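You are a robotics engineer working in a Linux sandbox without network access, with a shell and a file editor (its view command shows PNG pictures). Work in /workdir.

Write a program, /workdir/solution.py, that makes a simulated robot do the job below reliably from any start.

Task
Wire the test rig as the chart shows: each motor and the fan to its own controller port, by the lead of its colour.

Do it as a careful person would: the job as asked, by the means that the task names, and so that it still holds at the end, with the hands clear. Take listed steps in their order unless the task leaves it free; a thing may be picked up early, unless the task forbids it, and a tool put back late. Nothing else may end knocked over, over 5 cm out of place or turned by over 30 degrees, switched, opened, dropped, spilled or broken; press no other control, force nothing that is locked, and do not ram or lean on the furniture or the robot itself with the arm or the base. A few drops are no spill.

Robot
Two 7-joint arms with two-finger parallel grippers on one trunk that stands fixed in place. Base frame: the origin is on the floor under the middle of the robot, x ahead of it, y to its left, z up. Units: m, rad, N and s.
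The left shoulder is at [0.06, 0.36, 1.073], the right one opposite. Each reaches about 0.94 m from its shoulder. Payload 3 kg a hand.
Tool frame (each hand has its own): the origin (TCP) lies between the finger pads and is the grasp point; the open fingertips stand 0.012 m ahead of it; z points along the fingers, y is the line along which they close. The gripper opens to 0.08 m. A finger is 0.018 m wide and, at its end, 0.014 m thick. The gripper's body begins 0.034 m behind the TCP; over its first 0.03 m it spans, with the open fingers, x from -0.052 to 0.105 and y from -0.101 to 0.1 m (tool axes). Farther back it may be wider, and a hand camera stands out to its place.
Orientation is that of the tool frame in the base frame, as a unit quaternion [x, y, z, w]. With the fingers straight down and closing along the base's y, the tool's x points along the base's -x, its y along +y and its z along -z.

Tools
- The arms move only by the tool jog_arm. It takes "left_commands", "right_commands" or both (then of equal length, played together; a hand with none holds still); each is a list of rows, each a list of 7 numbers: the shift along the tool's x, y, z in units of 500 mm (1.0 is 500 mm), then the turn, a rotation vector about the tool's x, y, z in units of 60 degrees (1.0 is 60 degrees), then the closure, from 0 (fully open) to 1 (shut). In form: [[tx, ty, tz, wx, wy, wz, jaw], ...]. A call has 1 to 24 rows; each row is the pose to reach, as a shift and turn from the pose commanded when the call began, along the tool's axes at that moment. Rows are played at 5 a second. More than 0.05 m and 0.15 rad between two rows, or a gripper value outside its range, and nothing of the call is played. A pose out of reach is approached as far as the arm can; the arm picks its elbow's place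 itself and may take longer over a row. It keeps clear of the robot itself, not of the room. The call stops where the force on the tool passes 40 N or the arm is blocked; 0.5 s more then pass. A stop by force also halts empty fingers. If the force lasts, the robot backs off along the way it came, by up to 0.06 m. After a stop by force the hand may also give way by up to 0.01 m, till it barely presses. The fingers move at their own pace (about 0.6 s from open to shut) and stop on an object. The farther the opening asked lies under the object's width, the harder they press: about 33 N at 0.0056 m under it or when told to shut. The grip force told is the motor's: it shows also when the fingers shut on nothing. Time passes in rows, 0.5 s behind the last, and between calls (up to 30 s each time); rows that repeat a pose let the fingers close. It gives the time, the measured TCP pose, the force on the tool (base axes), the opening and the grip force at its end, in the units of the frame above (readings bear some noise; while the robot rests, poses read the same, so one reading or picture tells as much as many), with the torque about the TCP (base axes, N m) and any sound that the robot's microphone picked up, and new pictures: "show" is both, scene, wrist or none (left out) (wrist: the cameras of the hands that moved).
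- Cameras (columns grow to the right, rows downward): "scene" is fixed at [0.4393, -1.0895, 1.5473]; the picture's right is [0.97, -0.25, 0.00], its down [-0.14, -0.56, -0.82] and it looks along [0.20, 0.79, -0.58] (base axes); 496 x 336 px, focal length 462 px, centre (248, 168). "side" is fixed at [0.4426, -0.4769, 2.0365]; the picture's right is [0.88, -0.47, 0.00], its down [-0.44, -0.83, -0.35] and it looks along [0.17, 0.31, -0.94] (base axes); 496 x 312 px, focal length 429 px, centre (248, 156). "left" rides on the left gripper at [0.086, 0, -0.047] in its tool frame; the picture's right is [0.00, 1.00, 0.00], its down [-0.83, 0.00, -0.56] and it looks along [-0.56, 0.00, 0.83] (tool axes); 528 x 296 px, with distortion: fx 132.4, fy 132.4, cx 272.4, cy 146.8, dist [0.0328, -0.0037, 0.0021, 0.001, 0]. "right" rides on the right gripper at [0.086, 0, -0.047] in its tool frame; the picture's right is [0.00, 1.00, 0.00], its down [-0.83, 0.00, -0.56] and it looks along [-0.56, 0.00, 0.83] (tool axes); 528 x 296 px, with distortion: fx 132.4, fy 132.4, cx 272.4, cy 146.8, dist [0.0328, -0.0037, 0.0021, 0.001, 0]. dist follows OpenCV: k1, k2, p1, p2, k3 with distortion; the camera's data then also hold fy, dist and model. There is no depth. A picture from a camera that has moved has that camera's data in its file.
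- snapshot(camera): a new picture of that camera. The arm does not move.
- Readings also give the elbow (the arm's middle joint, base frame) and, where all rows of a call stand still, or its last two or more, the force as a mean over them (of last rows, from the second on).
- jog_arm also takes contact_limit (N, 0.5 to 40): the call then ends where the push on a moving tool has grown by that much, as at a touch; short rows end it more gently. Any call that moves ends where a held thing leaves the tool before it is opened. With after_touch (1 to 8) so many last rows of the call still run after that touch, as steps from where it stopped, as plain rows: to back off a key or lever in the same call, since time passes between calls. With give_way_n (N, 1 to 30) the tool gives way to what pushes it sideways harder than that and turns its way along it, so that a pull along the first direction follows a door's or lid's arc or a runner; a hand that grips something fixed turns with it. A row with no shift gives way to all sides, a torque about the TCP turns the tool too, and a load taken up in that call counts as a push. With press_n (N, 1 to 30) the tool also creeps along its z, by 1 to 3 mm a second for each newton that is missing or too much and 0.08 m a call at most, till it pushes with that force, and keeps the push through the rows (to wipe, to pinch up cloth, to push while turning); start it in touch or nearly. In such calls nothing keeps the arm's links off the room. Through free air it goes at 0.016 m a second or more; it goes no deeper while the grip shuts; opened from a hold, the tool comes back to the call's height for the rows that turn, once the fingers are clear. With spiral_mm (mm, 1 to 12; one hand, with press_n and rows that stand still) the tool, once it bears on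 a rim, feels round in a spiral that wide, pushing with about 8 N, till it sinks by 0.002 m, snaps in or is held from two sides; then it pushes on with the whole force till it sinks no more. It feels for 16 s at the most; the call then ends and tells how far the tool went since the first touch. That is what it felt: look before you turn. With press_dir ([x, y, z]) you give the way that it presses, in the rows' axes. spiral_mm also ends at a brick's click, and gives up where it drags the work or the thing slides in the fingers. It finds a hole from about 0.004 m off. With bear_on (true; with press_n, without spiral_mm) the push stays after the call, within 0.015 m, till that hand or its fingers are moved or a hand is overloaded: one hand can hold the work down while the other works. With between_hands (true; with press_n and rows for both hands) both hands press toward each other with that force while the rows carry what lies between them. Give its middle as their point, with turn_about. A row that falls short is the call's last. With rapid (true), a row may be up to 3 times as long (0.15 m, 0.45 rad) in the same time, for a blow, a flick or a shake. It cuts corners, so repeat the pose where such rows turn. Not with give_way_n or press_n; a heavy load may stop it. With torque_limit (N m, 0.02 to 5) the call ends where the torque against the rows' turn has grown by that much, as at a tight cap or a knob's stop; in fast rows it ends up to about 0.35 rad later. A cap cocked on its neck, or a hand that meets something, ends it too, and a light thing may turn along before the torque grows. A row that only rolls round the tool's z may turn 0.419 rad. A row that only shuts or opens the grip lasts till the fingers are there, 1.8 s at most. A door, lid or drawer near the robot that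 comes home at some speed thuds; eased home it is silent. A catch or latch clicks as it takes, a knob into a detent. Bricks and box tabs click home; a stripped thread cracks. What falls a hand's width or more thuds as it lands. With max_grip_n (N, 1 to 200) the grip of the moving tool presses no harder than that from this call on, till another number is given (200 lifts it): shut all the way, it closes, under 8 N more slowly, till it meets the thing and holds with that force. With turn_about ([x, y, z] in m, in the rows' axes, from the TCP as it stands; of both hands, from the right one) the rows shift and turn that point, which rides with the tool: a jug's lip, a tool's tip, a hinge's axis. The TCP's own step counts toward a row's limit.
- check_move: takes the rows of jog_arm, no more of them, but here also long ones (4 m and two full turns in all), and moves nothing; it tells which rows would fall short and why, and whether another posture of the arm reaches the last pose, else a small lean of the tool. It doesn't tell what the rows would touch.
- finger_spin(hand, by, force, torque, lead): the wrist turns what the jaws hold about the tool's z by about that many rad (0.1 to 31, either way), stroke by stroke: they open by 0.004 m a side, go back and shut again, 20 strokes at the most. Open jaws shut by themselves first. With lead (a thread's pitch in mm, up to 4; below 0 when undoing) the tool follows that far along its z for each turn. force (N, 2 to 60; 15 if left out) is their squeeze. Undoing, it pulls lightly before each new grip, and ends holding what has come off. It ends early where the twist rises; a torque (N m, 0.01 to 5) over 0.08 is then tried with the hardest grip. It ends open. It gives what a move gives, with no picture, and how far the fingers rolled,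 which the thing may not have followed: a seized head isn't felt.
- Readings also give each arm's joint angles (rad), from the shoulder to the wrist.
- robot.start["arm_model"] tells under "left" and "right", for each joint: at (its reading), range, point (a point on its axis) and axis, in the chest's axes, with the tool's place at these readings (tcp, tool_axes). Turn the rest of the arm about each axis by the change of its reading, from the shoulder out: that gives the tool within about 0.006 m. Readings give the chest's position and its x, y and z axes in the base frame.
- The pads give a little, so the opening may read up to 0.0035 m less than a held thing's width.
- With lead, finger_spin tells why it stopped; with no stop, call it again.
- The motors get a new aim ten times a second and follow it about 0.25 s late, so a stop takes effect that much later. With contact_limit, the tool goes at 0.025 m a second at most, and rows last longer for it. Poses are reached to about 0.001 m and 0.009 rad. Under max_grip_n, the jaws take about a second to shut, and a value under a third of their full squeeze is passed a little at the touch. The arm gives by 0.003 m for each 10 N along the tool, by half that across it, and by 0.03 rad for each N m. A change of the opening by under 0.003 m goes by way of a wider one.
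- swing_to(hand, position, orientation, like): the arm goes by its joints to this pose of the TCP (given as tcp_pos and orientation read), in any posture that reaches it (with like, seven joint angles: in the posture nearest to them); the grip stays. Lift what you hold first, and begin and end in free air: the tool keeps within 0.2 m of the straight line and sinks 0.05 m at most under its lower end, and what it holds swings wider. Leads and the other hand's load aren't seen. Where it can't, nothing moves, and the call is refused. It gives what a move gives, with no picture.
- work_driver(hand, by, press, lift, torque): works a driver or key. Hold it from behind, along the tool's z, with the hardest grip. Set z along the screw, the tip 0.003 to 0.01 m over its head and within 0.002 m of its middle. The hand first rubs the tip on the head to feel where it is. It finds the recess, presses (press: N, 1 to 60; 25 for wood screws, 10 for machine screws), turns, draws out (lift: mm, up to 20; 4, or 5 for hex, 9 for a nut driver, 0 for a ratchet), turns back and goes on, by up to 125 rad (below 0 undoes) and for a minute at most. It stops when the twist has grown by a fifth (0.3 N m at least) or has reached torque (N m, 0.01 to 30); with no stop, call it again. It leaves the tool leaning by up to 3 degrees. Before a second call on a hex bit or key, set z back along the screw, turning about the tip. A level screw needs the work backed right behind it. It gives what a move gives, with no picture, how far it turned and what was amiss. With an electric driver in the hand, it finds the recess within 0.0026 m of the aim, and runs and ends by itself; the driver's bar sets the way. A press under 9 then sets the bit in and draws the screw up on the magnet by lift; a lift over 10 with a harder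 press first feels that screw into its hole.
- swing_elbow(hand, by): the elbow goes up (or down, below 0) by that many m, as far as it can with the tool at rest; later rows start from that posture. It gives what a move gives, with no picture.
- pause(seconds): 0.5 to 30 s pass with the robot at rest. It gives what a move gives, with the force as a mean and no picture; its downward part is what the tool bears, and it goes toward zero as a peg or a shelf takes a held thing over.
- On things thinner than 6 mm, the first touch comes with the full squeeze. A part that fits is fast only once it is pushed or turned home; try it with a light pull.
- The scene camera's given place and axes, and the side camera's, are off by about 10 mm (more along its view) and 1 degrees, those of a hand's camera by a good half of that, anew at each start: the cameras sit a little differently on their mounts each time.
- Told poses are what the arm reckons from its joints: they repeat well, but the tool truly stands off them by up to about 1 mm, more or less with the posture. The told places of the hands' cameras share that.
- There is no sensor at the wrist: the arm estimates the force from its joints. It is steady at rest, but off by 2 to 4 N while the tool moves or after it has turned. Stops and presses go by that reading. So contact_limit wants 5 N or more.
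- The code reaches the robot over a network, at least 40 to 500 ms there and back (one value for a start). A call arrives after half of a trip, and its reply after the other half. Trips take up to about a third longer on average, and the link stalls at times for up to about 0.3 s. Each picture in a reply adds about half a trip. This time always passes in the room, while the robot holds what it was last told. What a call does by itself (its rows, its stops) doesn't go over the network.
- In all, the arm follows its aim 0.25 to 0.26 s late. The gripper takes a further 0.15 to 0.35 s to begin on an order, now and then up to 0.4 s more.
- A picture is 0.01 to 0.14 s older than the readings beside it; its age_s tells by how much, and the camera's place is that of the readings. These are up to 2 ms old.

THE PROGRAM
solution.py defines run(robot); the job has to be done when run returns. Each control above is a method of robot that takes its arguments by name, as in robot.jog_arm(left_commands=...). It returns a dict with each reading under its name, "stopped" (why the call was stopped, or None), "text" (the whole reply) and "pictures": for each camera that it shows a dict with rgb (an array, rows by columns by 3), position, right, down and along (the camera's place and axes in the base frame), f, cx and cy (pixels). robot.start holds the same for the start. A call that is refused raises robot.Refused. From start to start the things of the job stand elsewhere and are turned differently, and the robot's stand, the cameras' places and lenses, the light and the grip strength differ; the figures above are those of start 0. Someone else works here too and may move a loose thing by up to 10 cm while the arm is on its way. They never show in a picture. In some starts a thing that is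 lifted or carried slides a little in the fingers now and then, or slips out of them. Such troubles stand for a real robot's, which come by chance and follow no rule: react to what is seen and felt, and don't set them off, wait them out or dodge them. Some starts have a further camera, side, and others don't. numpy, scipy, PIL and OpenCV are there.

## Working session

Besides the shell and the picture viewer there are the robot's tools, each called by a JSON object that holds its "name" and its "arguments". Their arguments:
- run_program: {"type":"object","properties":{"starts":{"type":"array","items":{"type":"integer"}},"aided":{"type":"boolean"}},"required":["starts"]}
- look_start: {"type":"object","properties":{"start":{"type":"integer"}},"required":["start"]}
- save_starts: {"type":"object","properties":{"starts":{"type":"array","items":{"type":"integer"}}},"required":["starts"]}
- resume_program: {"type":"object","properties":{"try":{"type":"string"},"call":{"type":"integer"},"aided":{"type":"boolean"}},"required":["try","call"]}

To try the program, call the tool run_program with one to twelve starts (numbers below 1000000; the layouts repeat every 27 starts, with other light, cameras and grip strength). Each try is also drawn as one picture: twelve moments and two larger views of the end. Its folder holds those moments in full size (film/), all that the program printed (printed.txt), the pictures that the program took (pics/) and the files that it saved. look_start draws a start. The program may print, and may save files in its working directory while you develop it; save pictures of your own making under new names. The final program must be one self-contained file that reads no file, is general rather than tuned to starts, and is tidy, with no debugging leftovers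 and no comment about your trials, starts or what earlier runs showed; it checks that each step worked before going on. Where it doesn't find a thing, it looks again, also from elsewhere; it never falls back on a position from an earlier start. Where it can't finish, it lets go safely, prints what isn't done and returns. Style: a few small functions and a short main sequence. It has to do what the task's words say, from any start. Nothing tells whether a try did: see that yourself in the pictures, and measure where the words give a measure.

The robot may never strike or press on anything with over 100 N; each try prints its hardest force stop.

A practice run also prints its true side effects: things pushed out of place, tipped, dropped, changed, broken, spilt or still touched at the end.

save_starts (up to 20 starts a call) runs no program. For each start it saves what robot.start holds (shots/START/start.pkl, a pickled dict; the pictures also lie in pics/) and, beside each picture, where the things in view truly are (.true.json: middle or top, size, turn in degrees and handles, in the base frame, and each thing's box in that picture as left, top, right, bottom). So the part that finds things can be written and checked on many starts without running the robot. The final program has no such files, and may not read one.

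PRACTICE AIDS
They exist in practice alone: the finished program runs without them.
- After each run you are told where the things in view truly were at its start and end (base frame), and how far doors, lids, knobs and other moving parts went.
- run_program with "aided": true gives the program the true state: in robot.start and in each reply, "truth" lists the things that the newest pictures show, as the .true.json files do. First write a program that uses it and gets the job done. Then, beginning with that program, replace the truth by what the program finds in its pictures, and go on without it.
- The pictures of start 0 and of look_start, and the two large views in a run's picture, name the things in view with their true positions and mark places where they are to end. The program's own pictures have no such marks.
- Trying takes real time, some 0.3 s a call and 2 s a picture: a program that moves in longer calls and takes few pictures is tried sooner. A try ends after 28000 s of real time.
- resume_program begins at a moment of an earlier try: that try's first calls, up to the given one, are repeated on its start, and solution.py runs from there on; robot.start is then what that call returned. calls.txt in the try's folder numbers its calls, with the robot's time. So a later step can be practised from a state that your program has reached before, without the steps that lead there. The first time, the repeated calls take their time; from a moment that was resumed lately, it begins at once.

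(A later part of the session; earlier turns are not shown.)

```bash
cd /workdir && sed -n 1,480p solution.py
```

```text
"""Wire the test rig: each lead goes from the device to the controller port of its colour."""
from collections import Counter, defaultdict
from contextlib import contextmanager
from dataclasses import dataclass, field, replace
from functools import cache
from itertools import islice, product

import cv2
import numpy as np
from scipy.optimize import least_squares
from scipy.spatial.transform import Rotation

# Hue ranges (degrees) of the leads and of the labels over their sockets.
HUES = {"red": (340, 8), "blue": (216, 250), "yellow": (27.5, 66), "green": (105, 170), "orange": (8.5, 27)}

BENCH_Z = 0.74                      # nominal height of the bench top; the survey refines it
SOCKET_RISE = 0.030                 # middle of a socket over the bench
LABEL_RISE = 0.022                  # middle of a label over its socket
SOCKET_SIZE = (0.013, 0.007)
LABEL_SIZE = (0.026, 0.014)
PLUG_WIDTH, PLUG_HEIGHT = 0.016, 0.013
PLUG_NOSE = 0.0205                  # from the middle of a plug to the end of its metal tip
CORD_LENGTH = 0.30
LEAD_LENGTH = CORD_LENGTH + 4 * PLUG_NOSE
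LIFT = np.array([0.0, 0.0, 0.045])  # a plug is carried this far over the bench
TILT = np.radians(25)               # lean of the hand over a plug that it holds
PIXEL_NOISE = 0.08
POSE_NOISE = np.array([0.0002] * 3 + [0.0006] * 3)
UP = np.array([0.0, 0.0, 1.0])


class Trouble(Exception):
    """A step did not work."""


# ---------------------------------------------------------------- geometry

class Pose:
    """A rigid placement: position p and rotation matrix R."""

    def __init__(self, p=(0, 0, 0), R=None):
        self.p = np.array(p, float)
        self.R = np.eye(3) if R is None else np.array(R, float)

    def __matmul__(self, other):
        return Pose(self.place(other.p), self.R @ other.R)

    def place(self, points):
        return np.asarray(points, float) @ self.R.T + self.p

    def local(self, points):
        return (np.asarray(points, float) - self.p) @ self.R

    def inverse(self):
        return Pose(-self.p @ self.R, self.R.T)

    def shifted(self, by):
        return Pose(self.p + by, self.R)

    def nudged(self, step):
        """The pose after a shift (first three) and a turn (last three) in its own axes."""
        return self @ Pose(step[:3], turn(step[3:6]))

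    def step_to(self, other):
        return np.r_[self.local(other.p), Rotation.from_matrix(self.R.T @ other.R).as_rotvec()]

    @property
    def yaw(self):
        return np.arctan2(self.R[1, 0], self.R[0, 0])


def turn(vector):
    return cv2.Rodrigues(np.array(vector, float))[0]


# ---------------------------------------------------------------- pictures

def to_hsv(rgb):
    return cv2.cvtColor(cv2.GaussianBlur(np.float32(rgb), (0, 0), 0.6), cv2.COLOR_RGB2HSV)


def has_hue(hue, colour):
    low, high = HUES[colour]
    return (hue - low) % 360 < (high - low) % 360


def colour_masks(hsv, vivid):
    """Where the picture has each lead's colour; blue must be more vivid than the blue bench around it."""
    hue, saturation, value = cv2.split(hsv)
    glare = np.interp(value, [0.5, 0.97], [0, 0.42]) + (value > 0.98) * np.interp(saturation, [0.65, 0.82], [0.29, 0])
    hue /= 1 + (hue < 66) * glare                   # strong light turns warm hues yellower
    bench = (abs(hue - 210) < 20) & (saturation > 0.12) & (value > 0.2)
    bench &= saturation < np.median(np.r_[saturation[bench], 0.35]) + 0.1
    share, total = (cv2.blur(np.float32(image), (61, 61)) for image in (bench, bench * saturation))
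    floors = {"blue": (total + 0.0035) / (share + 0.01) + 0.15}
    return {colour: np.uint8(has_hue(hue, colour) & (value > 0.12) & (saturation > floors.get(colour, vivid)))
            for colour in HUES}


class View:
    """A picture with its camera; mount corrects the camera's told place."""

    def __init__(self, picture, mount=np.zeros(6)):
        self.rgb = picture["rgb"].astype(np.float32) / 255
        axes = np.array([picture["right"], picture["down"], picture["along"]]).T
        self.told = Pose(picture["position"], Rotation.from_matrix(axes).as_matrix())
        self.camera = self.told.nudged(mount)
        self.focal = np.array([picture["f"], picture.get("fy", picture["f"])])
        self.centre = np.array([picture["cx"], picture["cy"]]) - 0.5
        self.dist = np.array(picture.get("dist", np.zeros(5)), float)
        self.hsv = to_hsv(self.rgb)
        self.masks = colour_masks(self.hsv, 0.35)

    def project(self, points, camera=None):
        q = (camera or self.camera).local(points)
        depth = np.maximum(q[..., 2], 1e-3)
        x, y = q[..., 0] / depth, q[..., 1] / depth
        k1, k2, p1, p2, k3 = self.dist
        r = np.minimum(x * x + y * y, 6)
        gain = 1 + r * (k1 + r * (k2 + r * k3))
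        bent = [x * gain + 2 * p1 * x * y + p2 * (r + 2 * x * x),
                y * gain + 2 * p2 * x * y + p1 * (r + 2 * y * y)]
        return np.stack(bent, -1) * self.focal + self.centre

    def rays(self, pixels):
        scaled = (np.reshape(pixels, (-1, 1, 2)) - self.centre) / self.focal
        flat = cv2.undistortPoints(scaled, np.eye(3), self.dist).reshape(-1, 2)
        return np.c_[flat, np.ones(len(flat))] @ self.camera.R.T

    def at_height(self, pixels, z):
        rays = self.rays(pixels)
        return self.camera.p + rays * ((z - self.camera.p[2]) / np.minimum(rays[:, 2:], -1e-3))

    def sees(self, points):
        """Which points lie in the picture, above the part that the fingers take up."""
        pixels = self.project(points)
        limit = [self.rgb.shape[1] - 3, self.centre[1] + 0.33 * self.focal[1]]
        return np.all((pixels > 2) & (pixels < limit), axis=-1)

    def sample(self, image, points):
        """The image's values at a grid of points in the room."""
        pixels = self.project(points).astype(np.float32)
        return cv2.remap(image, pixels[..., 0], pixels[..., 1], cv2.INTER_LINEAR)

    def others(self, colour):
        """Where the picture has leads of the other colours, with their blurred edges."""
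        mask = np.max([self.masks[other] for other in HUES if other != colour], axis=0)
        return cv2.dilate(cv2.medianBlur(mask, 3), None)

    def lead(self, colour):
        """Where the picture has this lead, also where another one crosses in front of it."""
        others = self.others(colour)
        own = self.masks[colour] & (1 - others)
        bridged = cv2.morphologyEx(own, cv2.MORPH_CLOSE, cv2.getStructuringElement(cv2.MORPH_ELLIPSE, (21, 21)))
        return np.float32(own | bridged & cv2.dilate(others, None))

    def shows(self, colours, points):
        """Whether the picture has one of the colours at each point."""
        return np.any([self.sample(self.masks[colour], points[None])[0] for colour in colours], axis=0)


# ---------------------------------------------------------------- the rig

class Rig:
    """The row of sockets, numbered from the left, as one arm has measured it."""

    def __init__(self, frame, sockets):
        sockets = sorted(sockets, key=lambda socket: -socket[1])
        self.frame = frame
        self.colours = [colour for colour, _ in sockets]
        self.along = np.array([along for _, along in sockets])
        self.seats = [frame @ Pose([-0.0125, along, 0]) for along in self.along]
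        self.rest_z = frame.p[2] - SOCKET_RISE + PLUG_HEIGHT / 2

    def pair(self, colour):
        return {number for number, label in enumerate(self.colours) if label == colour}

    def joined(self, other):
        """This rig with the sockets added that only the other arm has seen."""
        theirs = zip(other.colours, self.frame.local([seat.p for seat in other.seats])[:, 1])
        added = [(colour, along) for colour, along in theirs if abs(self.along - along).min() > 0.02]
        return Rig(self.frame, list(zip(self.colours, self.along)) + added)

    def hits(self, points, filled, margin=0.0):
        """Which points lie in the rig, in the plugs that fill its sockets, or behind it at the chart."""
        depth, along, rise = np.moveaxis(self.frame.local(points) + [margin, 0, -margin], -1, 0)
        abreast = (along < self.along[0] + 0.025 + margin) & (along > self.along[-1] - 0.025 - margin)
        hit = abreast & (depth > 0) & (rise < np.where(depth < 0.025, 0.046, 0.062)) | (depth > 0.09)
        for number in filled:
            half_width = np.where(depth > -0.026, 0.009, 0.004) + margin
            hit |= (abs(along - self.along[number]) < half_width) & (depth > -0.05) & (abs(rise) < 0.008)
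        return hit


def label_masks(view):
    """Colour masks for the labels; these are so pale that red and orange share a mask."""
    white = np.median(np.r_[view.rgb[(view.hsv[..., 1] < 0.17) & (view.hsv[..., 2] > 0.5)], [[1, 1, 1]]], 0)
    masks = colour_masks(to_hsv(view.rgb * white.mean() / white), 0.24)
    masks["red"] = masks["orange"] = masks["red"] | masks["orange"]
    return masks


def label_sightings(view):
    """Colour and rough place of each label-sized patch of colour on a light grey ground."""
    grey = (view.hsv[..., 1] < 0.28) & (view.hsv[..., 2] > 0.2)
    for colour, mask in label_masks(view).items():
        solid = cv2.morphologyEx(mask, cv2.MORPH_CLOSE, np.ones((3, 9), np.uint8))
        for outline in cv2.findContours(solid, cv2.RETR_EXTERNAL, cv2.CHAIN_APPROX_NONE)[0]:
            rim = view.at_height(outline, BENCH_Z + SOCKET_RISE + LABEL_RISE)
            if len(outline) < 20 or not 0.018 < np.ptp(rim[:, 1]) < 0.06:
                continue
            patch = cv2.drawContours(np.zeros_like(solid), [outline], 0, 1, -1)
            ring = cv2.dilate(patch, None, iterations=3) > cv2.dilate(patch, None, iterations=1)
            tint = np.median(view.rgb[patch * mask > 0], 0) / (np.median(view.rgb[ring], 0) + 0.001)
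            if grey[ring].mean() > 0.7 and has_hue(to_hsv([[tint]])[0, 0, 0], colour):
                yield colour, rim.mean(0)


def rough_rig(views):
    """The frame of the row of sockets (x into them) and each one's colour and place along it."""
    seen = [sighting for view in views for sighting in label_sightings(view)]
    if len(seen) < 4:
        raise Trouble("the rig's labels are not in view")
    colours, points = np.array([c for c, _ in seen]), np.array([p for _, p in seen])
    frames = [Pose(p - LABEL_RISE * UP, turn(yaw * UP))
              for p in points for yaw in np.arange(-0.4, 0.41, 0.02)]
    frame = max(frames, key=lambda f: np.exp(-(f.local(points)[:, 0] / 0.006) ** 2).sum())
    depth, along = frame.local(points).T[:2]
    sockets, left = [], abs(depth) < 0.012
    while left.any():
        alike = left & left[:, None] & (colours == colours[:, None]) & (abs(along - along[:, None]) < 0.02)
        group = max(alike, key=np.sum)
        sockets.append((str(colours[group][0]), np.median(along[group])))
        left &= abs(along - sockets[-1][1]) > np.where(colours == sockets[-1][0], 0.06, 0.02)
    return Rig(frame, sockets)


def find_rectangle(view, image, frame, middle, size, reach):
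    """Pixel of the middle of a bright rectangle on the rig's face, sought within reach of middle."""
    step, border = 0.0005, 0.003
    half = np.array(size) / 2
    across, rise = (np.arange(-n, n + 1) * step for n in np.rint((half + border + reach) / step))
    y, z = np.meshgrid(across, rise)
    grid = frame.place(middle + np.stack([0 * y, y, z], -1))
    cut = round(reach / step)
    inner = np.s_[cut:-cut, cut:-cut]
    if not view.sees(grid[inner]).all():
        return None
    shape = np.clip((half[0] - abs(y)) / 0.002 + 0.5, 0, 1) * np.clip((half[1] - abs(z)) / 0.002 + 0.5, 0, 1)
    lettering = np.ones(np.int32(1.2 * half[::-1] / step) | 1)
    solid = cv2.morphologyEx(view.sample(image, grid), cv2.MORPH_CLOSE, lettering)
    match = cv2.matchTemplate(solid, shape[inner].astype(np.float32), cv2.TM_CCOEFF_NORMED)
    row, column = np.unravel_index(match.argmax(), match.shape)
    if match.max() < 0.55 or not (0 < row < 2 * cut and 0 < column < 2 * cut):
        return None
    weight = np.maximum(match - (match.max() - 0.08), 0)
    rows, columns = np.indices(match.shape) - cut
    offset = step * np.array([0, (weight * columns).sum(), (weight * rows).sum()]) / weight.sum()
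    return view.project(frame.place(middle + offset))


def rig_marks(view, rig, reach):
    """Rows of (socket number, height over the socket, pixel) for the labels and openings seen."""
    masks, marks = label_masks(view), []
    for number, (colour, along) in enumerate(zip(rig.colours, rig.along)):
        sight = rig.frame.local(view.camera.p) - [0, along, LABEL_RISE]
        if -sight[0] < 0.2 * np.linalg.norm(sight):
            continue
        tint = np.ptp(view.rgb, axis=2) * cv2.dilate(masks[colour], None, iterations=2)
        wanted = [(LABEL_RISE, tint, LABEL_SIZE)]
        if reach < 0.006:
            wanted.append((0, -view.rgb.mean(2), SOCKET_SIZE))
        for rise, image, size in wanted:
            pixel = find_rectangle(view, image, rig.frame, np.array([0, along, rise]), size, reach)
            if pixel is not None:
                marks.append([number, rise, *pixel])
    return np.reshape(marks, (-1, 4))


def damped(error):
    """Errors in units of their spread, flattened so that outliers count for little."""
    return error / (1 + (error / 2) ** 2) ** 0.35


def adjust(views, marks, rig, mount):
    """Fit the camera's mount, the rig's frame and the sockets' places to the marks of all views."""
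    shared = 9 + len(rig.along)

    def unpack(x):
        return x[:6], rig.frame.nudged([x[6], 0, x[7], 0, 0, x[8]]), x[9:shared]

    def misfit(x):
        mount, frame, along = unpack(x)
        parts = [np.r_[mount / [0.005, 0.005, 0.012, 0.012, 0.012, 0.012], (along - rig.along) / 0.05,
                       (frame.p[2] - BENCH_Z - SOCKET_RISE) / 0.001]]
        for view, seen, jitter in zip(views, marks, x[shared:].reshape(-1, 6)):
            points = frame.place(np.c_[0 * seen[:, 0], along[seen[:, 0].astype(int)], seen[:, 1]])
            error = view.project(points, view.told.nudged(mount + jitter)) - seen[:, 2:]
            parts.append(np.r_[jitter / POSE_NOISE, damped(error.ravel() / 0.15)])
        return parts

    guess = np.r_[mount, 0, 0, 0, rig.along, np.zeros(6 * len(views))]
    row_view = np.concatenate([[k - 1] * len(part) for k, part in enumerate(misfit(guess))])
    column_view = (np.arange(len(guess)) - shared) // 6
    result = least_squares(lambda x: np.concatenate(misfit(x)), guess, x_scale=0.001, max_nfev=20,
                           jac_sparsity=(column_view < 0) | (column_view == row_view[:, None]),
                           tr_options={"atol": 1e-10, "btol": 1e-10, "maxiter": 400})
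    mount, frame, along = unpack(result.x)
    return mount, frame, list(zip(rig.colours, along))


def calibrate(views):
    """The camera's true mount, and the rig with the sockets that this camera has seen well."""
    mount, rig = np.zeros(6), rough_rig(views[1:])
    for reach in (0.02, 0.01, 0.004, 0.003):
        marks = [rig_marks(view, rig, reach) for view in views]
        mount, frame, sockets = adjust(views, marks, rig, mount)
        rig = Rig(frame, sockets)
        for view in views:
            view.camera = view.told.nudged(mount)
    sightings = np.bincount(np.concatenate(marks)[:, 0].astype(int), minlength=len(sockets))
    sure = [socket for socket, count in zip(sockets, sightings) if count >= 4]
    if len(sure) < 3:
        raise Trouble("the sockets could not be measured")
    return mount, Rig(frame, sure)


# ---------------------------------------------------------------- plugs

def block(back, front, back_section, front_section):
    """The six faces (corners anticlockwise from outside) of a block that runs along x."""
    corners = np.array([[x, y * width / 2, z * height / 2]
                        for x, (width, height) in ((back, back_section), (front, front_section))
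                        for y in (-1, 1) for z in (-1, 1)])
    return corners[[[0, 1, 3, 2], [4, 6, 7, 5], [0, 4, 5, 1], [2, 3, 7, 6], [0, 2, 6, 4], [1, 5, 7, 3]]]


def lattice(xs, ys, zs):
    return np.stack(np.meshgrid(xs, ys, zs, indexing="ij"), -1).reshape(-1, 3)


# A plug's frame: the middle of its coloured body, x towards the metal tip, y across its width.
BODY = block(-0.0125, 0.0125, (PLUG_WIDTH, PLUG_HEIGHT), (PLUG_WIDTH, PLUG_HEIGHT))
TIP = block(0.0125, PLUG_NOSE, (0.012, 0.0055), (0.012, 0.0055))
BOOT = block(-PLUG_NOSE, -0.0125, (0.005, 0.003), (0.008, 0.005))
FACES = np.concatenate([BODY, TIP, BOOT])


class Patch:
    """The part of a view around a plug, to be compared with drawings of that plug."""

    def __init__(self, view, hidden, plug, blur):
        self.view, self.blur = view, blur
        outline = view.project(plug.place(FACES)).reshape(-1, 2)
        low, high = (outline.min(0) - 8).astype(int), (outline.max(0) + 9).astype(int)
        grid = np.dstack(np.meshgrid(*map(np.arange, low, high))).astype(np.float32)
        self.shape, self.pixels = grid.shape[:2], grid.reshape(-1, 2).T
        rgb = cv2.remap(view.rgb, grid, None, cv2.INTER_NEAREST)
        self.visible = cv2.remap(np.float32(1 - hidden), grid, None, cv2.INTER_NEAREST)[..., None]
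        rgb = (rgb - 0.5 * rgb.mean(2, keepdims=True)) * self.visible
        cover = self.cover(plug)
        self.core = cover[:, :12].sum(1) > 0.02
        outside = (cover.sum(1) < 0.02).reshape(*self.shape, 1) * self.visible
        spread = sum(weight * cv2.GaussianBlur(np.dstack([rgb * outside, outside]), (0, 0), sigma)
                     for weight, sigma in ((1, 1.2), (1e-3, 5)))
        self.ground = (spread[..., :3] / (spread[..., 3:] + 1e-9)).reshape(-1, 3)[self.core]
        self.share = cv2.GaussianBlur(self.visible, (0, 0), blur).reshape(-1, 1)[self.core]
        self.seen = cv2.GaussianBlur(rgb, (0, 0), blur).reshape(-1, 3)[self.core]

    def cover(self, plug):
        """How much of each pixel each face of the plug covers."""
        corners = self.view.project(plug.place(FACES))
        edges = np.roll(corners, -1, 1) - corners
        facing = edges[:, 0, 0] * edges[:, 1, 1] < edges[:, 0, 1] * edges[:, 1, 0]
        inward = edges[facing][..., ::-1] * [1, -1] / np.linalg.norm(edges[facing], axis=2, keepdims=True)
        inside = np.clip(inward @ self.pixels - (inward * corners[facing]).sum(2, keepdims=True), -0.5, 0.5)
        cover = np.zeros((len(FACES), self.pixels.shape[1]), np.float32)
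        cover[facing] = np.maximum(inside[:, :2] + inside[:, 2:], 0).prod(1)
        body, tip, boot = cover[:6], cover[6:12], cover[12:]
        for part, in_front in ((tip, facing[1]), (boot, facing[0])):
            near, far = (part, body) if in_front else (body, part)
            far *= np.clip((1 - near.sum(0)) / (far.sum(0) + 1e-6), 0, 1)
        image = cv2.GaussianBlur(cover.T.reshape(*self.shape, -1), (0, 0), 0.55) * self.visible
        return cv2.GaussianBlur(image, (0, 0), self.blur).reshape(-1, len(FACES))

    def misfit(self, plug):
        """The picture less a drawing of the plug in the colours that suit it best."""
        cover = self.cover(plug)[self.core].astype(float)
        rest = self.seen - (self.share - cover.sum(1, keepdims=True)) * self.ground
        alike = np.kron(np.eye(3), np.eye(6) - 0.99 / 6)
        colours = np.linalg.solve(cover.T @ cover + 0.3 * alike, cover.T @ rest)
        return rest - cover @ colours


def fit_plug(views, colour, guess, spread):
    """The plug's pose that best explains the views, held near the expected one, and its misfit."""
    plug, hidden = guess, [view.others(colour) for view in views]
    for blur in (1.6, 1.6, 1.2, 1.2, 0.8, 0.8, 0.6, 0.6, 0.6):
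        rows, errors = [np.diag(1 / spread)], [guess.step_to(plug) / spread]
        misfits = []
        for view, mask in zip(views, hidden):
            patch = Patch(view, mask, plug, blur)
            misfit = patch.misfit(plug)
            size = np.linalg.norm(misfit, axis=1, keepdims=True)
            weight = 1 / (PIXEL_NOISE * np.sqrt(1 + (size / 0.05) ** 2))
            probes = np.diag([0.0003] * 3 + [0.02] * 3)
            slope = np.array([((patch.misfit(plug.nudged(probe)) - misfit) * weight).ravel() / probe.sum()
                              for probe in probes]).T
            rows.append(slope)
            errors.append((misfit * weight).ravel())
            misfits.append(np.linalg.norm(size) / (np.linalg.norm(patch.seen - patch.share * patch.ground) + 1e-3))
        step = -np.linalg.lstsq(np.concatenate(rows), np.concatenate(errors), rcond=None)[0]
        plug = plug.nudged(1.3 * step / max(1, abs(step / ([0.004] * 3 + [0.15] * 3)).max()))
    return plug, max(misfits)


def plug_candidates(view, colour, height):
    """Places at this height where the picture shows a patch of the colour thicker than a cord."""
    cell = 0.0015
    xs, ys = np.arange(0.42, 0.9, cell), view.camera.p[1] + np.arange(-0.5, 0.5, cell)
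    grid = lattice(xs, ys, [height]).reshape(len(xs), len(ys), 3)
    bulk = cv2.GaussianBlur(view.sample(view.lead(colour), grid), (0, 0), 5)
    peaks = (bulk == cv2.dilate(bulk, np.ones((13, 13)))) & (bulk > 0.45) & (bulk < 0.995)
    return [place for place in grid[peaks] if view.sees(place + [[-0.016, 0, 0], [0.016, 0, 0.003]]).all()]


def rough_plug(view, colour, place):
    """The flat-lying pose near a place that has colour on the body, a bright tip and a dark boot."""
    tint = cv2.GaussianBlur(view.lead(colour), (0, 0), 0.6)
    hidden = view.others(colour)
    bright, light = np.where(hidden, 0.45, view.rgb.min(2)), np.where(hidden, 0.35, view.rgb.max(2))
    probes = [(tint, 1.0, lattice([-0.0105, -0.005, 0, 0.005, 0.0105], [-0.006, 0, 0.006], [0, 0.005])),
              (tint, -1.0, lattice([-0.01, -0.005, 0, 0.005, 0.01], [-0.012, 0.012], [0.002])),
              (bright, 1.5, lattice([0.0165, 0.019], [-0.004, 0, 0.004], [0.003])),
              (light, -0.7, lattice([-0.016, -0.019], [-0.001, 0.001], [0.002]))]
    shifts = place + lattice(*[np.arange(-0.0045, 0.005, 0.0015)] * 2, [0])
    turns = np.array([turn(yaw * UP) for yaw in np.arange(0, 2 * np.pi, 0.13)])
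    score = 0
    for image, weight, points in probes:
        grid = (points @ turns.transpose(0, 2, 1))[:, None] + shifts[None, :, None]
        score = score + weight * view.sample(image, grid.reshape(-1, len(points), 3)).mean(1)
    best_turn, best_shift = divmod(score.argmax(), len(shifts))
    return Pose(shifts[best_shift], turns[best_turn]), score.max()


# ---------------------------------------------------------------- the arms

def hand_pose(p, yaw=0.0, tilt=TILT, roll=0.0):
    """Fingers down and camera in front, leant back by tilt so that the fingers point ahead."""
    return Pose(p, turn(yaw * UP) @ turn([roll, 0, 0]) @ turn([0, -tilt, 0]) @ np.diag([1.0, -1, -1]))


def way_points(start, goal, step=0.04, angle=0.13):
    change = start.step_to(goal)
    count = int(max(np.linalg.norm(change[:3]) / step, np.linalg.norm(change[3:]) / angle)) + 1
    return [start.nudged(change * (k + 1) / count) for k in range(count)]


class Linkage:
    """An arm's kinematics, to tell beforehand whether it can follow a path."""

    def __init__(self, model, chest):
        self.zero = np.array(model["at"])
        self.low, self.high = np.array(model["range"]).T + [[0.04], [-0.04]]
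        self.points = chest.place(model["point"])
        self.axes = np.array(model["axis"]) @ chest.R.T
        self.tool = chest @ Pose(model["tcp"], np.array(model["tool_axes"]).T)

    def forward(self, joints):
        link, points, axes = Pose(), [], []
        for point, axis, angle in zip(self.points, self.axes, joints - self.zero):
            points.append(link.place(point))
            axes.append(link.R @ axis)
            R = turn(axis * angle)
            link = link @ Pose(point - R @ point, R)
        tool = link @ self.tool
        return tool, np.c_[np.cross(axes, tool.p - np.array(points)), axes].T

    def advance(self, joints, pose, easing):
        """The least change of the joints towards a pose; a joint at its limit stays there."""
```

```bash
cd /workdir && sed -n 480,930p solution.py
```

```text
        """The least change of the joints towards a pose; a joint at its limit stays there."""
        tool, jacobian = self.forward(joints)
        error = (tool.step_to(pose).reshape(2, 3) @ tool.R.T).ravel()
        wish, free = -easing * joints[4] * np.eye(7)[4], np.ones(7, bool)
        while True:
            movable = jacobian * free
            change = wish + movable.T @ np.linalg.solve(movable @ movable.T + 2e-5 * np.eye(6),
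                                                        error - jacobian @ wish)
            allowed = np.clip(change, self.low - joints, self.high - joints)
            barred = abs(allowed - change) > 1e-9
            if not barred.any():
                return joints + change, error
            wish, free = np.where(barred, allowed, wish), free & ~barred

    def follow(self, joints, *goals, easing=0.0):
        """Joint angles after straight moves through the goals, or None if the arm falls short.

        With easing the elbow also swings so as to untwist the forearm."""
        joints = np.array(joints)
        for goal in goals:
            for pose in way_points(self.forward(joints)[0], goal) + [goal] * (10 if easing else 3):
                joints, error = self.advance(joints, pose, easing)
            if abs(error[:3]).max() > 0.001 or abs(error[3:]).max() > 0.01 or abs(joints[4]) > 1.45:
                return None
        return joints


class Arm:
    """One arm with its gripper, its camera and what that camera knows of the rig."""

    def __init__(self, robot, name):
        start = robot.start
        self.robot, self.name = robot, name
        self.side = 1 if name == "left" else -1
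        chest = Pose(start["chest position"], np.array(start["chest axes"]).T)
        self.linkage = Linkage(start["arm_model"][name], chest)
        self.mount, self.rig, self.posture = np.zeros(6), None, None
        self.read(start)
        self.opening = self.width

    def read(self, reply):
        self.reply = reply
        self.pose = Pose(reply[self.name + "_tcp_pos"],
                         Rotation.from_quat(reply[self.name + "_orientation"]).as_matrix())
        self.joints = np.array(reply[self.name + "_joint angles"])
        self.width = reply[self.name + "_gripper_width"]
        self.heard = "".join(line for line in reply["text"].splitlines() if line.startswith("heard"))

    def play(self, poses, **options):
        """Run the tool through the poses; False if the robot stopped it on the way."""
        closure = float(np.clip(1 - self.opening / 0.08, 0, 1))
        units = [0.5] * 3 + [np.pi / 3] * 3
        rows = [[*(self.pose.step_to(pose) / units).tolist(), closure] for pose in poses]
        try:
            self.read(self.robot.jog_arm(**{self.name + "_commands": rows}, **options))
        except self.robot.Refused as refusal:
            raise Trouble("a move was refused") from refusal
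        return not self.reply["stopped"]

    def move(self, *goals, step=0.04, dwell=0, **options):
        poses = []
        for start, goal in zip((self.pose,) + goals, goals):
            poses += way_points(start, goal, step)
        poses += poses[-1:] * dwell
        return all(self.play(poses[k:k + 24], **options) for k in range(0, len(poses), 24))

    def shift(self, by, **options):
        return self.move(self.pose.shifted(by), **options)

    def grip(self, opening):
        self.opening = opening
        self.play([self.pose] * 4)

    def swing(self, pose, like):
        """Go to a pose in a posture like the given one, or else straight there."""
        like = self.joints if like is None else like
        try:
            self.read(self.robot.swing_to(hand=self.name, position=pose.p.tolist(), like=like.tolist(),
                                          orientation=Rotation.from_matrix(pose.R).as_quat().tolist()))
        except self.robot.Refused:
            self.move(pose)

    def look(self):
        return View(self.robot.snapshot(camera=self.name)["pictures"][self.name], self.mount)


# ---------------------------------------------------------------- survey

# Distance from the rig, share of the way from its end to its middle, height over the sockets, yaw, tilt.
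SURVEY_STOPS = [(0.125, -0.1, 0.035, -0.3, 0.6), (0.115, 0.05, 0.02, 0, 0.55), (0.11, 0.33, 0.02, 0, 0.5),
                (0.115, 0.67, 0.02, 0, 0.6), (0.12, 1.0, 0.02, 0, 0.7), (0.10, 0.7, 0.03, 0.7, 0.5),
                (0.085, 0.3, 0.07, 0.4, 0.25)]


def park_pose(arm):
    return hand_pose([0.58, 0.50 * arm.side, 1.02], 0.2 * arm.side, 0.2)


def watch_pose(arm, x=0.63, y=0.17, tilt=0.35):
    return hand_pose([x, y * arm.side, 0.89], tilt=tilt)


def turn_camera_forward(arm):
    half_turn = [arm.pose.nudged([0, 0, 0, 0, 0, arm.side * np.pi * k / 9]) for k in range(1, 10)]
    arm.play(half_turn)
    arm.swing(park_pose(arm), arm.linkage.follow(arm.joints, park_pose(arm), easing=0.3))
    arm.posture = arm.linkage.follow(arm.joints, watch_pose(arm), easing=0.3)


def sweep(arm, views, retreat):
    """Find the rig from above, then take pictures of this arm's half of it from close by."""
    try:
        for y in (0.08, 0.26):
            arm.move(watch_pose(arm, 0.62 - 3 * retreat, y, 0.5), dwell=1)
            views.append(arm.look())
        rig = rough_rig(views[1:])
        end = rig.along[0 if arm.side > 0 else -1]
        middle = rig.frame.local([rig.frame.p[0], -0.04 * arm.side, 0])[1]
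        for back, share, rise, yaw, tilt in SURVEY_STOPS:
            place = [-back - retreat, end + share * (middle - end), rise]
            arm.move(rig.frame @ hand_pose(place, yaw * arm.side, tilt), dwell=1)
            views.append(arm.look())
    finally:
        arm.move(arm.pose.shifted(0.08 * UP), park_pose(arm))


def survey(robot, arms):
    """Let each arm measure the sockets and its own camera, until two sockets of each colour are known."""
    views = {arm: [View(robot.start["pictures"][arm.name])] for arm in arms}
    for arm in arms:
        turn_camera_forward(arm)
    for retreat in (0, 0.015, -0.01):
        try:
            for arm in arms:
                sweep(arm, views[arm], retreat)
                arm.mount, arm.rig = calibrate(views[arm])
        except Trouble:
            continue
        left, right = (arm.rig for arm in arms)
        arms[0].rig, arms[1].rig = left.joined(right), right.joined(left)
        if arms[0].rig.colours == arms[1].rig.colours and sorted(arms[0].rig.colours) == sorted(2 * list(HUES)):
            return
    raise Trouble("not all the sockets were found")


# ---------------------------------------------------------------- finding the leads

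FLAT = np.array([0.01, 0.01, 0.0003, 0.01, 0.01, 0.5])      # leeway of a plug that lies on the bench
PROPPED = np.array([0.01, 0.01, 0.005, 0.15, 0.3, 0.5])     # and of one that may rest on a cord


def loose_plugs(view, rig, filled, colour):
    """Score, distance and pose of each plug of the colour that the view shows on the bench."""
    for place in plug_candidates(view, colour, rig.rest_z):
        if not rig.hits(np.linspace(place, view.camera.p, 80), filled & rig.pair(colour)).any():
            pose, score = rough_plug(view, colour, place)
            yield score, np.linalg.norm(place - view.camera.p), pose


def best_plugs(sightings, count, least_score):
    poses = []
    for score, _, pose in sorted(sightings, key=lambda sighting: sighting[1] - sighting[0]):
        if score > least_score and all(np.linalg.norm(pose.p - other.p) > 0.02 for other in poses):
            poses.append(pose)
    return poses[:count]


def filled_sockets(views, rig):
    """The sockets that show a plug of their colour."""
    top = lattice([-0.004, 0, 0.004], [-0.004, 0, 0.004], [0.005])
    return {number for number, (colour, seat) in enumerate(zip(rig.colours, rig.seats)) for view in views
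            if abs(view.camera.p[1] - seat.p[1]) < 0.3 and view.shows([colour], seat.place(top)).mean() > 0.7}


def crossing(lines):
    """The point nearest to some lines, each given by two points."""
    rays = [(end - start) / np.linalg.norm(end - start) for start, end in lines]
    across = [1.0001 * np.eye(3) - np.outer(ray, ray) for ray in rays]
    return np.linalg.solve(sum(across), sum(a @ end for a, (_, end) in zip(across, lines)))


def measure_plug(views, rig, filled, colour, expected):
    """The exact pose of the plug that close views show near the expected place."""
    sightings, lines = [], []
    for view in views:
        near = [(score, 20 * np.linalg.norm(pose.p - expected), pose)
                for score, _, pose in loose_plugs(view, rig, filled, colour)
                if np.linalg.norm(pose.p - expected) < 0.045]
        sightings += near
        lines += [(view.camera.p, pose.p) for pose in best_plugs(near, 1, 1.0)]
    if not lines:
        raise Trouble(f"the {colour} plug is no longer there")
    flat, = best_plugs(sightings, 1, 1.0)
    raised = Pose(crossing(lines), flat.R)
    plug, misfit = fit_plug(views, colour, raised if 0.003 < raised.p[2] - rig.rest_z < 0.05 else flat, PROPPED)
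    pitch = -np.arcsin(plug.R[2, 0])
    if abs(pitch) < 0.1 and plug.p[2] < rig.rest_z + 0.0025:
        (plug, misfit), pitch = fit_plug(views, colour, flat, FLAT), 0
    height = max(plug.p[2], rig.rest_z + 0.0125 * abs(pitch))
    plug = Pose([*plug.p[:2], height], turn(plug.yaw * UP) @ turn([0, pitch, 0]))
    if misfit > 0.7 and len(lines) == len(views):
        return raised
    if misfit > 0.7 or any(np.linalg.norm(seat.p - plug.p) < 0.008 for seat in rig.seats):
        raise Trouble(f"what was seen is no loose {colour} plug")
    return plug


def close_views(arm, plug):
    """Three views of a plug and the cord behind it, the last one from straight above."""
    views = []
    for back, aside in ((0.10, 0.055), (0.10, -0.05), (0.058, 0)):
        arm.move(hand_pose(plug.place([-0.012, 0, 0]) + [-back, aside * arm.side, 0.062]), dwell=1)
        views.append(arm.look())
    return views


def covering(view, colour, plug):
    """The share of the plug's top that other leads cover."""
    top = lattice(np.arange(-0.012, 0.02, 0.001), np.arange(-0.006, 0.0061, 0.001), [0.008])
    return view.shows(set(HUES) - {colour}, plug.place(top)).mean()


def trace_lead(views, rig, colour, plug, length):
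    """A point for each millimetre from a plug's nose back along its cord, as far as that is seen."""
    images = [cv2.GaussianBlur(np.maximum(view.lead(colour), view.masks[colour]), (0, 0), 1.2) for view in views]
    _, sideways, upward = lattice([0], np.linspace(-0.24, 0.24, 7), [-0.1, 0, 0.1]).T[..., None]
    paths, scores = plug.place(lattice(np.linspace(0.02, -0.02, 9), [0], [0]))[None], np.zeros((1, 1))
    while 0.005 * paths.shape[1] < length:
        ahead = (paths[:, -1:] - paths[:, -2:-1]) / 0.005
        ways = ahead + sideways * np.cross(UP, ahead) + upward * UP
        points = paths[:, -1:] + 0.005 * ways / np.linalg.norm(ways, axis=2, keepdims=True)
        points[..., 2] = np.maximum(points[..., 2], rig.rest_z - 0.0045)
        weights = [view.sees(points) / np.sum((points - view.camera.p) ** 2, axis=2) for view in views]
        gains = sum(w * view.sample(image, points) for w, view, image in zip(weights, views, images))
        totals = (scores[:, -1:] + gains / (sum(weights) + 1e-6) - 0.12
                  - (2 * sideways ** 2 + 3 * upward ** 2).T - 4 * (points[..., 2] - rig.rest_z))
        kept, way = np.divmod(np.argsort(-totals.ravel())[:400], len(sideways))
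        paths = np.concatenate([paths[kept], points[kept, way, None]], 1)
        scores = np.c_[scores[kept], totals[kept, way]]
    path = paths[0, :12 + scores[0].argmax()]
    return np.linspace(path[:-1], path[1:], 5, endpoint=False, axis=1).reshape(-1, 3)


def nearest_pair(first, second):
    """The least distance between two rows of points, and where in each row it is."""
    gaps = np.linalg.norm(first[:, None] - second, axis=2)
    return gaps.min(), np.unravel_index(gaps.argmin(), gaps.shape)


def lies_on(views, upper, lower):
    """Whether two traced leads cross, with more of the first one's colour showing there."""
    place = upper[nearest_pair(upper, lower)[1][0]]
    view = min(views, key=lambda view: np.linalg.norm(view.camera.p - place) - view.sees(place))
    gap, indices = nearest_pair(view.project(upper), view.project(lower))
    bench = np.median(cv2.getRectSubPix(view.rgb, (25, 25), view.project(place)), axis=(0, 1))
    seen, looks = [], []
    for trace, k in zip((upper, lower), indices):
        rgb = view.sample(view.rgb, trace[None])[0] - bench
        seen.append(rgb[k])
        looks.append(1 - bench if k < 8 else np.median(rgb[8:33], axis=0) if k < 33
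                     else -0.6 * bench if k < 44 else np.median(rgb[k - 14:k + 22], axis=0))
    shares = np.linalg.lstsq(np.r_[np.transpose(looks), [[0.03, -0.03]]], np.r_[np.mean(seen, 0), 0], rcond=None)[0]
    return gap < 1 and shares[0] > shares[1]


def passes_under(views, colour, trace):
    """The lengths along a traced lead at which the views agree that another one hides it, and that one's colour."""
    in_view = np.array([view.sees(trace) for view in views])
    covered = np.array([view.sample(view.others(colour) & (1 - view.masks[colour]), trace[None])[0] for view in views])
    covered = cv2.morphologyEx(covered & in_view, cv2.MORPH_OPEN, np.ones((1, 3)))
    agreed = covered.any(0) & (cv2.dilate(covered, np.ones((1, 41))) | ~in_view).all(0)
    shares = {name: sum(view.sample(cv2.blur(np.float32(view.masks[name]), (11, 11)), trace[None])[0] for view in views)
              for name in HUES if name != colour}
    return {0.001 * k: max(shares, key=lambda name: shares[name][k]) for k in np.flatnonzero(agreed)}


def other_leads(views, rig, colour, around):
    """Points on the other leads around a place, one for each square of 2 mm that they cover."""
    span, heights = np.arange(-0.12, 0.12, 0.002), rig.rest_z + np.arange(-0.016, 0.06, 0.003)
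    columns = lattice(around[0] + span, around[1] + span, heights).reshape(-1, len(heights), 3)
    seen = np.array([[view.sample(view.masks[name], columns) for view in views] for name in HUES])
    taken = np.all(seen.any(0) | [~view.sees(columns) for view in views], axis=0)
    solid = (seen[[name != colour for name in HUES]].sum(1) >= 2) & taken
    points = np.einsum("lch,chk->lck", solid, columns)[solid.any(2)]
    points /= solid.sum(2, keepdims=True)[solid.any(2)]
    return points[points[:, 2] > rig.rest_z - 0.01]


# ---------------------------------------------------------------- which plug goes where

# Costs are counted roughly in extra steps that the job would take.
UPSET_COST = 3.0                    # of lifting a lead that another one lies on
ASIDE_COST = 1.3                    # of laying a plug aside


def place_on(cord, length):
    """The level pose that far along a cord, facing the way back to its beginning."""
    run = np.r_[0, np.cumsum(np.linalg.norm(np.diff(cord, axis=0), axis=1))]
    before, here, after = np.transpose([np.interp(length + np.array([-0.005, 0, 0.005]), run, x) for x in cord.T])
    dx, dy, _ = before - after
    return Pose(here, turn(np.arctan2(dy, dx) * UP))


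def cord_between(first, second):
    """Points along the cord of a lead whose plugs have these poses, and the length that it lacks."""
    t = np.linspace(0, 1, 40)[:, None]
    weights = np.hstack([(1 - t) ** 3, 3 * t * (1 - t) ** 2, 3 * t * t * (1 - t), t ** 3])
    curves = [weights @ np.r_[first.place([[-PLUG_NOSE, 0, 0], [-reach, 0, 0]]),
                              second.place([[-reach, 0, 0], [-PLUG_NOSE, 0, 0]])]
              for reach in np.arange(0.08, 0.3, 0.01)]
    spare = CORD_LENGTH - np.linalg.norm(np.diff(curves, axis=1), axis=2).sum(1)
    return curves[abs(spare).argmin()], max(0, -spare[0])


@cache
def loop_of(rig, colour):
    """The outline from above of the loop that a lead makes when it is wired."""
    first, second = (rig.seats[number] for number in rig.pair(colour))
    points = [first.place([0.05, 0, 0]), *cord_between(first, second)[0], second.place([0.05, 0, 0])]
    return np.float32([point[:2] for point in points])


def enclosure(rig, colour, plug):
    """From 0 to 1, how far a plug on the bench lies within a lead's loop."""
    ends = plug.place([[-PLUG_NOSE, 0, 0], [PLUG_NOSE, 0, 0]])[:, :2]
    depth = max(cv2.pointPolygonTest(loop_of(rig, colour), end, True) for end in ends)
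    return np.interp(depth, [-0.025, 0.015], [0, 1])


@dataclass(eq=False)
class Errand:
    """A loose plug with its socket and the pose of the lead's other plug."""

    rig: Rig
    socket: int
    plug: Pose
    partner: Pose
    aside: bool = False                     # it is only to be laid out of the other leads' way
    hidden: bool = False                    # it is to be found and drawn out by its cord
    trace: np.ndarray = None
    unseen: float = 0.0                     # length of the lead ahead of the trace
    lies_on: set = field(default_factory=set)

    @property
    def colour(self):
        return self.rig.colours[self.socket]

    @property
    def side(self):
        return 1 if self.socket == min(self.rig.pair(self.colour)) else -1

    def follow_cord(self, views):
        """Trace the cord from the plug, or from the other plug up to where a hidden one must be."""
        if self.hidden:
            self.trace = trace_lead(views, self.rig, self.colour, self.partner, LEAD_LENGTH)[::-1]
            self.plug, self.unseen = place_on(self.trace, PLUG_NOSE), LEAD_LENGTH - 0.001 * len(self.trace)
        else:
            self.trace = trace_lead(views, self.rig, self.colour, self.plug, 0.21)

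    def twist(self, place):
        """How much too near the other plug, or how far past it, this place would bring the plug."""
        return max(0, 0.08 + self.side * place.local(self.partner.p)[1])

    def link_cost(self, other):
        """The cost of bringing the plug up from under the other lead and over to its socket.

        Unless that lies within the other's loop, the two get linked, the tighter the farther apart they end."""
        own, theirs = (self.rig.along[list(self.rig.pair(colour))] for colour in (self.colour, other))
        outside = not theirs.min() < self.rig.along[self.socket] < theirs.max()
        return 0.5 * outside + 30 * max(0, own.min() - theirs.max(), theirs.min() - own.max())

    def hindrance(self, other, place=None):
        """The cost of wiring the other lead while the plug lies where it is, or at that place."""
        return enclosure(self.rig, other, place or self.plug) * (1 + self.link_cost(other))

    def hinders(self, other):
        return 0 if other == self.colour else self.hindrance(other) + UPSET_COST * (other in self.lies_on)

    def nuisance(self, place, cord, rivals):
        """How much the plug and its cord would be in the rival plugs' way there."""
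        return sum(self.hindrance(rival.colour, place) + UPSET_COST * (nearest_pair(cord, rival.trace[::4])[0] < 0.012)
                   for rival in rivals)


def errands_for(rig, filled, colour, plugs):
    """Pair the loose plugs of a lead with its empty sockets, left with left."""
    pair = rig.pair(colour)
    leftward = sum((plug.R[:, 1] for plug in plugs), rig.frame.R[:, 1])
    plugs = sorted(plugs, key=lambda plug: -plug.p @ leftward)
    ends = plugs + [rig.seats[number] for number in pair & filled]
    return [Errand(rig, *facts) for facts in zip(sorted(pair - filled), plugs, ends[::-1])]


def resting_places(errand, views, used, rivals):
    """Spots for the plug, the best first: beside the lead's other plug, not yet used and free of cords.

    With rivals, only spots where it is clearly less in their way than it is now."""
    rig = errand.rig
    room = lattice(np.arange(-0.045, 0.03, 0.003), np.arange(-0.024, 0.025, 0.003), [0.004])
    beside = rig.frame.local(errand.partner.p)[1] + 0.11 * errand.side
    wanted = np.clip(rig.along[errand.socket], beside - 0.03, beside + 0.03)
    bearable = errand.nuisance(errand.plug, errand.trace[:190:8], rivals) - 1 if rivals else 0
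    spots = []
    for back, aside in product(np.arange(0, 0.1, 0.015), np.arange(-0.15, 0.151, 0.015)):
        spot = Pose([*rig.frame.place([-0.08 - back, wanted + aside, 0])[:2], rig.rest_z + 0.002], rig.frame.R)
        cord, lack = cord_between(spot, errand.partner)
        nuisance = errand.nuisance(spot, np.r_[[spot.p], cord[:20]], rivals)
        if nuisance <= bearable and errand.twist(spot) < 0.025:
            points = np.r_[spot.place(room), np.linspace(cord[:19], cord[1:20], 8).reshape(-1, 3)]
            clutter = np.mean([view.shows(set(HUES) - {errand.colour}, points) for view in views])
            way = np.hypot(back, aside) + 0.3 * np.linalg.norm(spot.p - errand.plug.p)
            way += 0.04 * sum(np.linalg.norm(spot.p - other.p) < 0.025 for other in used)
            spots.append((0.7 * clutter + 3 * (lack + errand.twist(spot)) + way + 0.05 * nuisance, spot))
    return [spot for _, spot in sorted(spots, key=lambda pair: pair[0])]


# ---------------------------------------------------------------- how to take a plug

FINGERTIPS = lattice([-0.009, 0.009], [-0.022, 0.022], [0.012])
HAND = np.concatenate([lattice([-0.009, 0, 0.009], np.linspace(-0.025, 0.025, 7), [0.012, 0.004, -0.004, -0.012]),
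                       lattice([-0.021, 0, 0.021], np.linspace(-0.102, 0.102, 21), [-0.034, -0.05]),
                       lattice([-0.052], [-0.03, 0, 0.03], [-0.05]),
                       lattice([0.072, 0.108], [-0.022, 0.022], [-0.04])])
STANCES = [(0, TILT, 0), (0, 0, 0), (np.pi, 0, 0), (0, TILT, -0.2), (0, TILT, 0.2)]    # yaw, tilt, roll
SKEWS = (0, -0.2, 0.2, -0.4, 0.4)
ENTRIES = [(0, 0), (0, 0.02), (0, -0.02), (-0.025, 0), (0, 0.035), (0, -0.035)]


def grip_pose(clearance, yaw=0.0, tilt=TILT, roll=0.0):
    """The hand in the frame of a plug, with the fingertips that far over the bench."""
    hand = hand_pose([-0.0095 * np.sin(tilt), 0, 0], yaw, tilt, roll)
    return hand.shifted((clearance - PLUG_HEIGHT / 2 - hand.place(FINGERTIPS)[:, 2].min()) * UP)


# The hold that puts a plug in; its fingertips pass over a cord that lies beside the plug.
HOLD = grip_pose(0.0045)


class Grip:
    """A way to take a plug, by its body or by the cord that far behind its middle.

    Fingers that are set askew turn the plug into line as they shut. Where other cords hang over the
    place, the fingers come down at an entry beside it and go in low. They leave low too: by the entry,
    or else by a pull that draws the plug out from under those cords."""

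    def __init__(self, plug, place, behind=0.0, stance=STANCES[0], skew=0.0, entry=(0, 0), pull=0.0):
        self.behind = behind
        self.can_plug_in = not behind and stance == STANCES[0]
        self.hold = grip_pose(0.0015 if behind or stance[2] else 0.0045, *stance)
        self.hand = place @ Pose(R=turn(skew * UP)) @ self.hold
        self.opening = (0.013 if behind else 0.022) + 0.02 * abs(skew)
```

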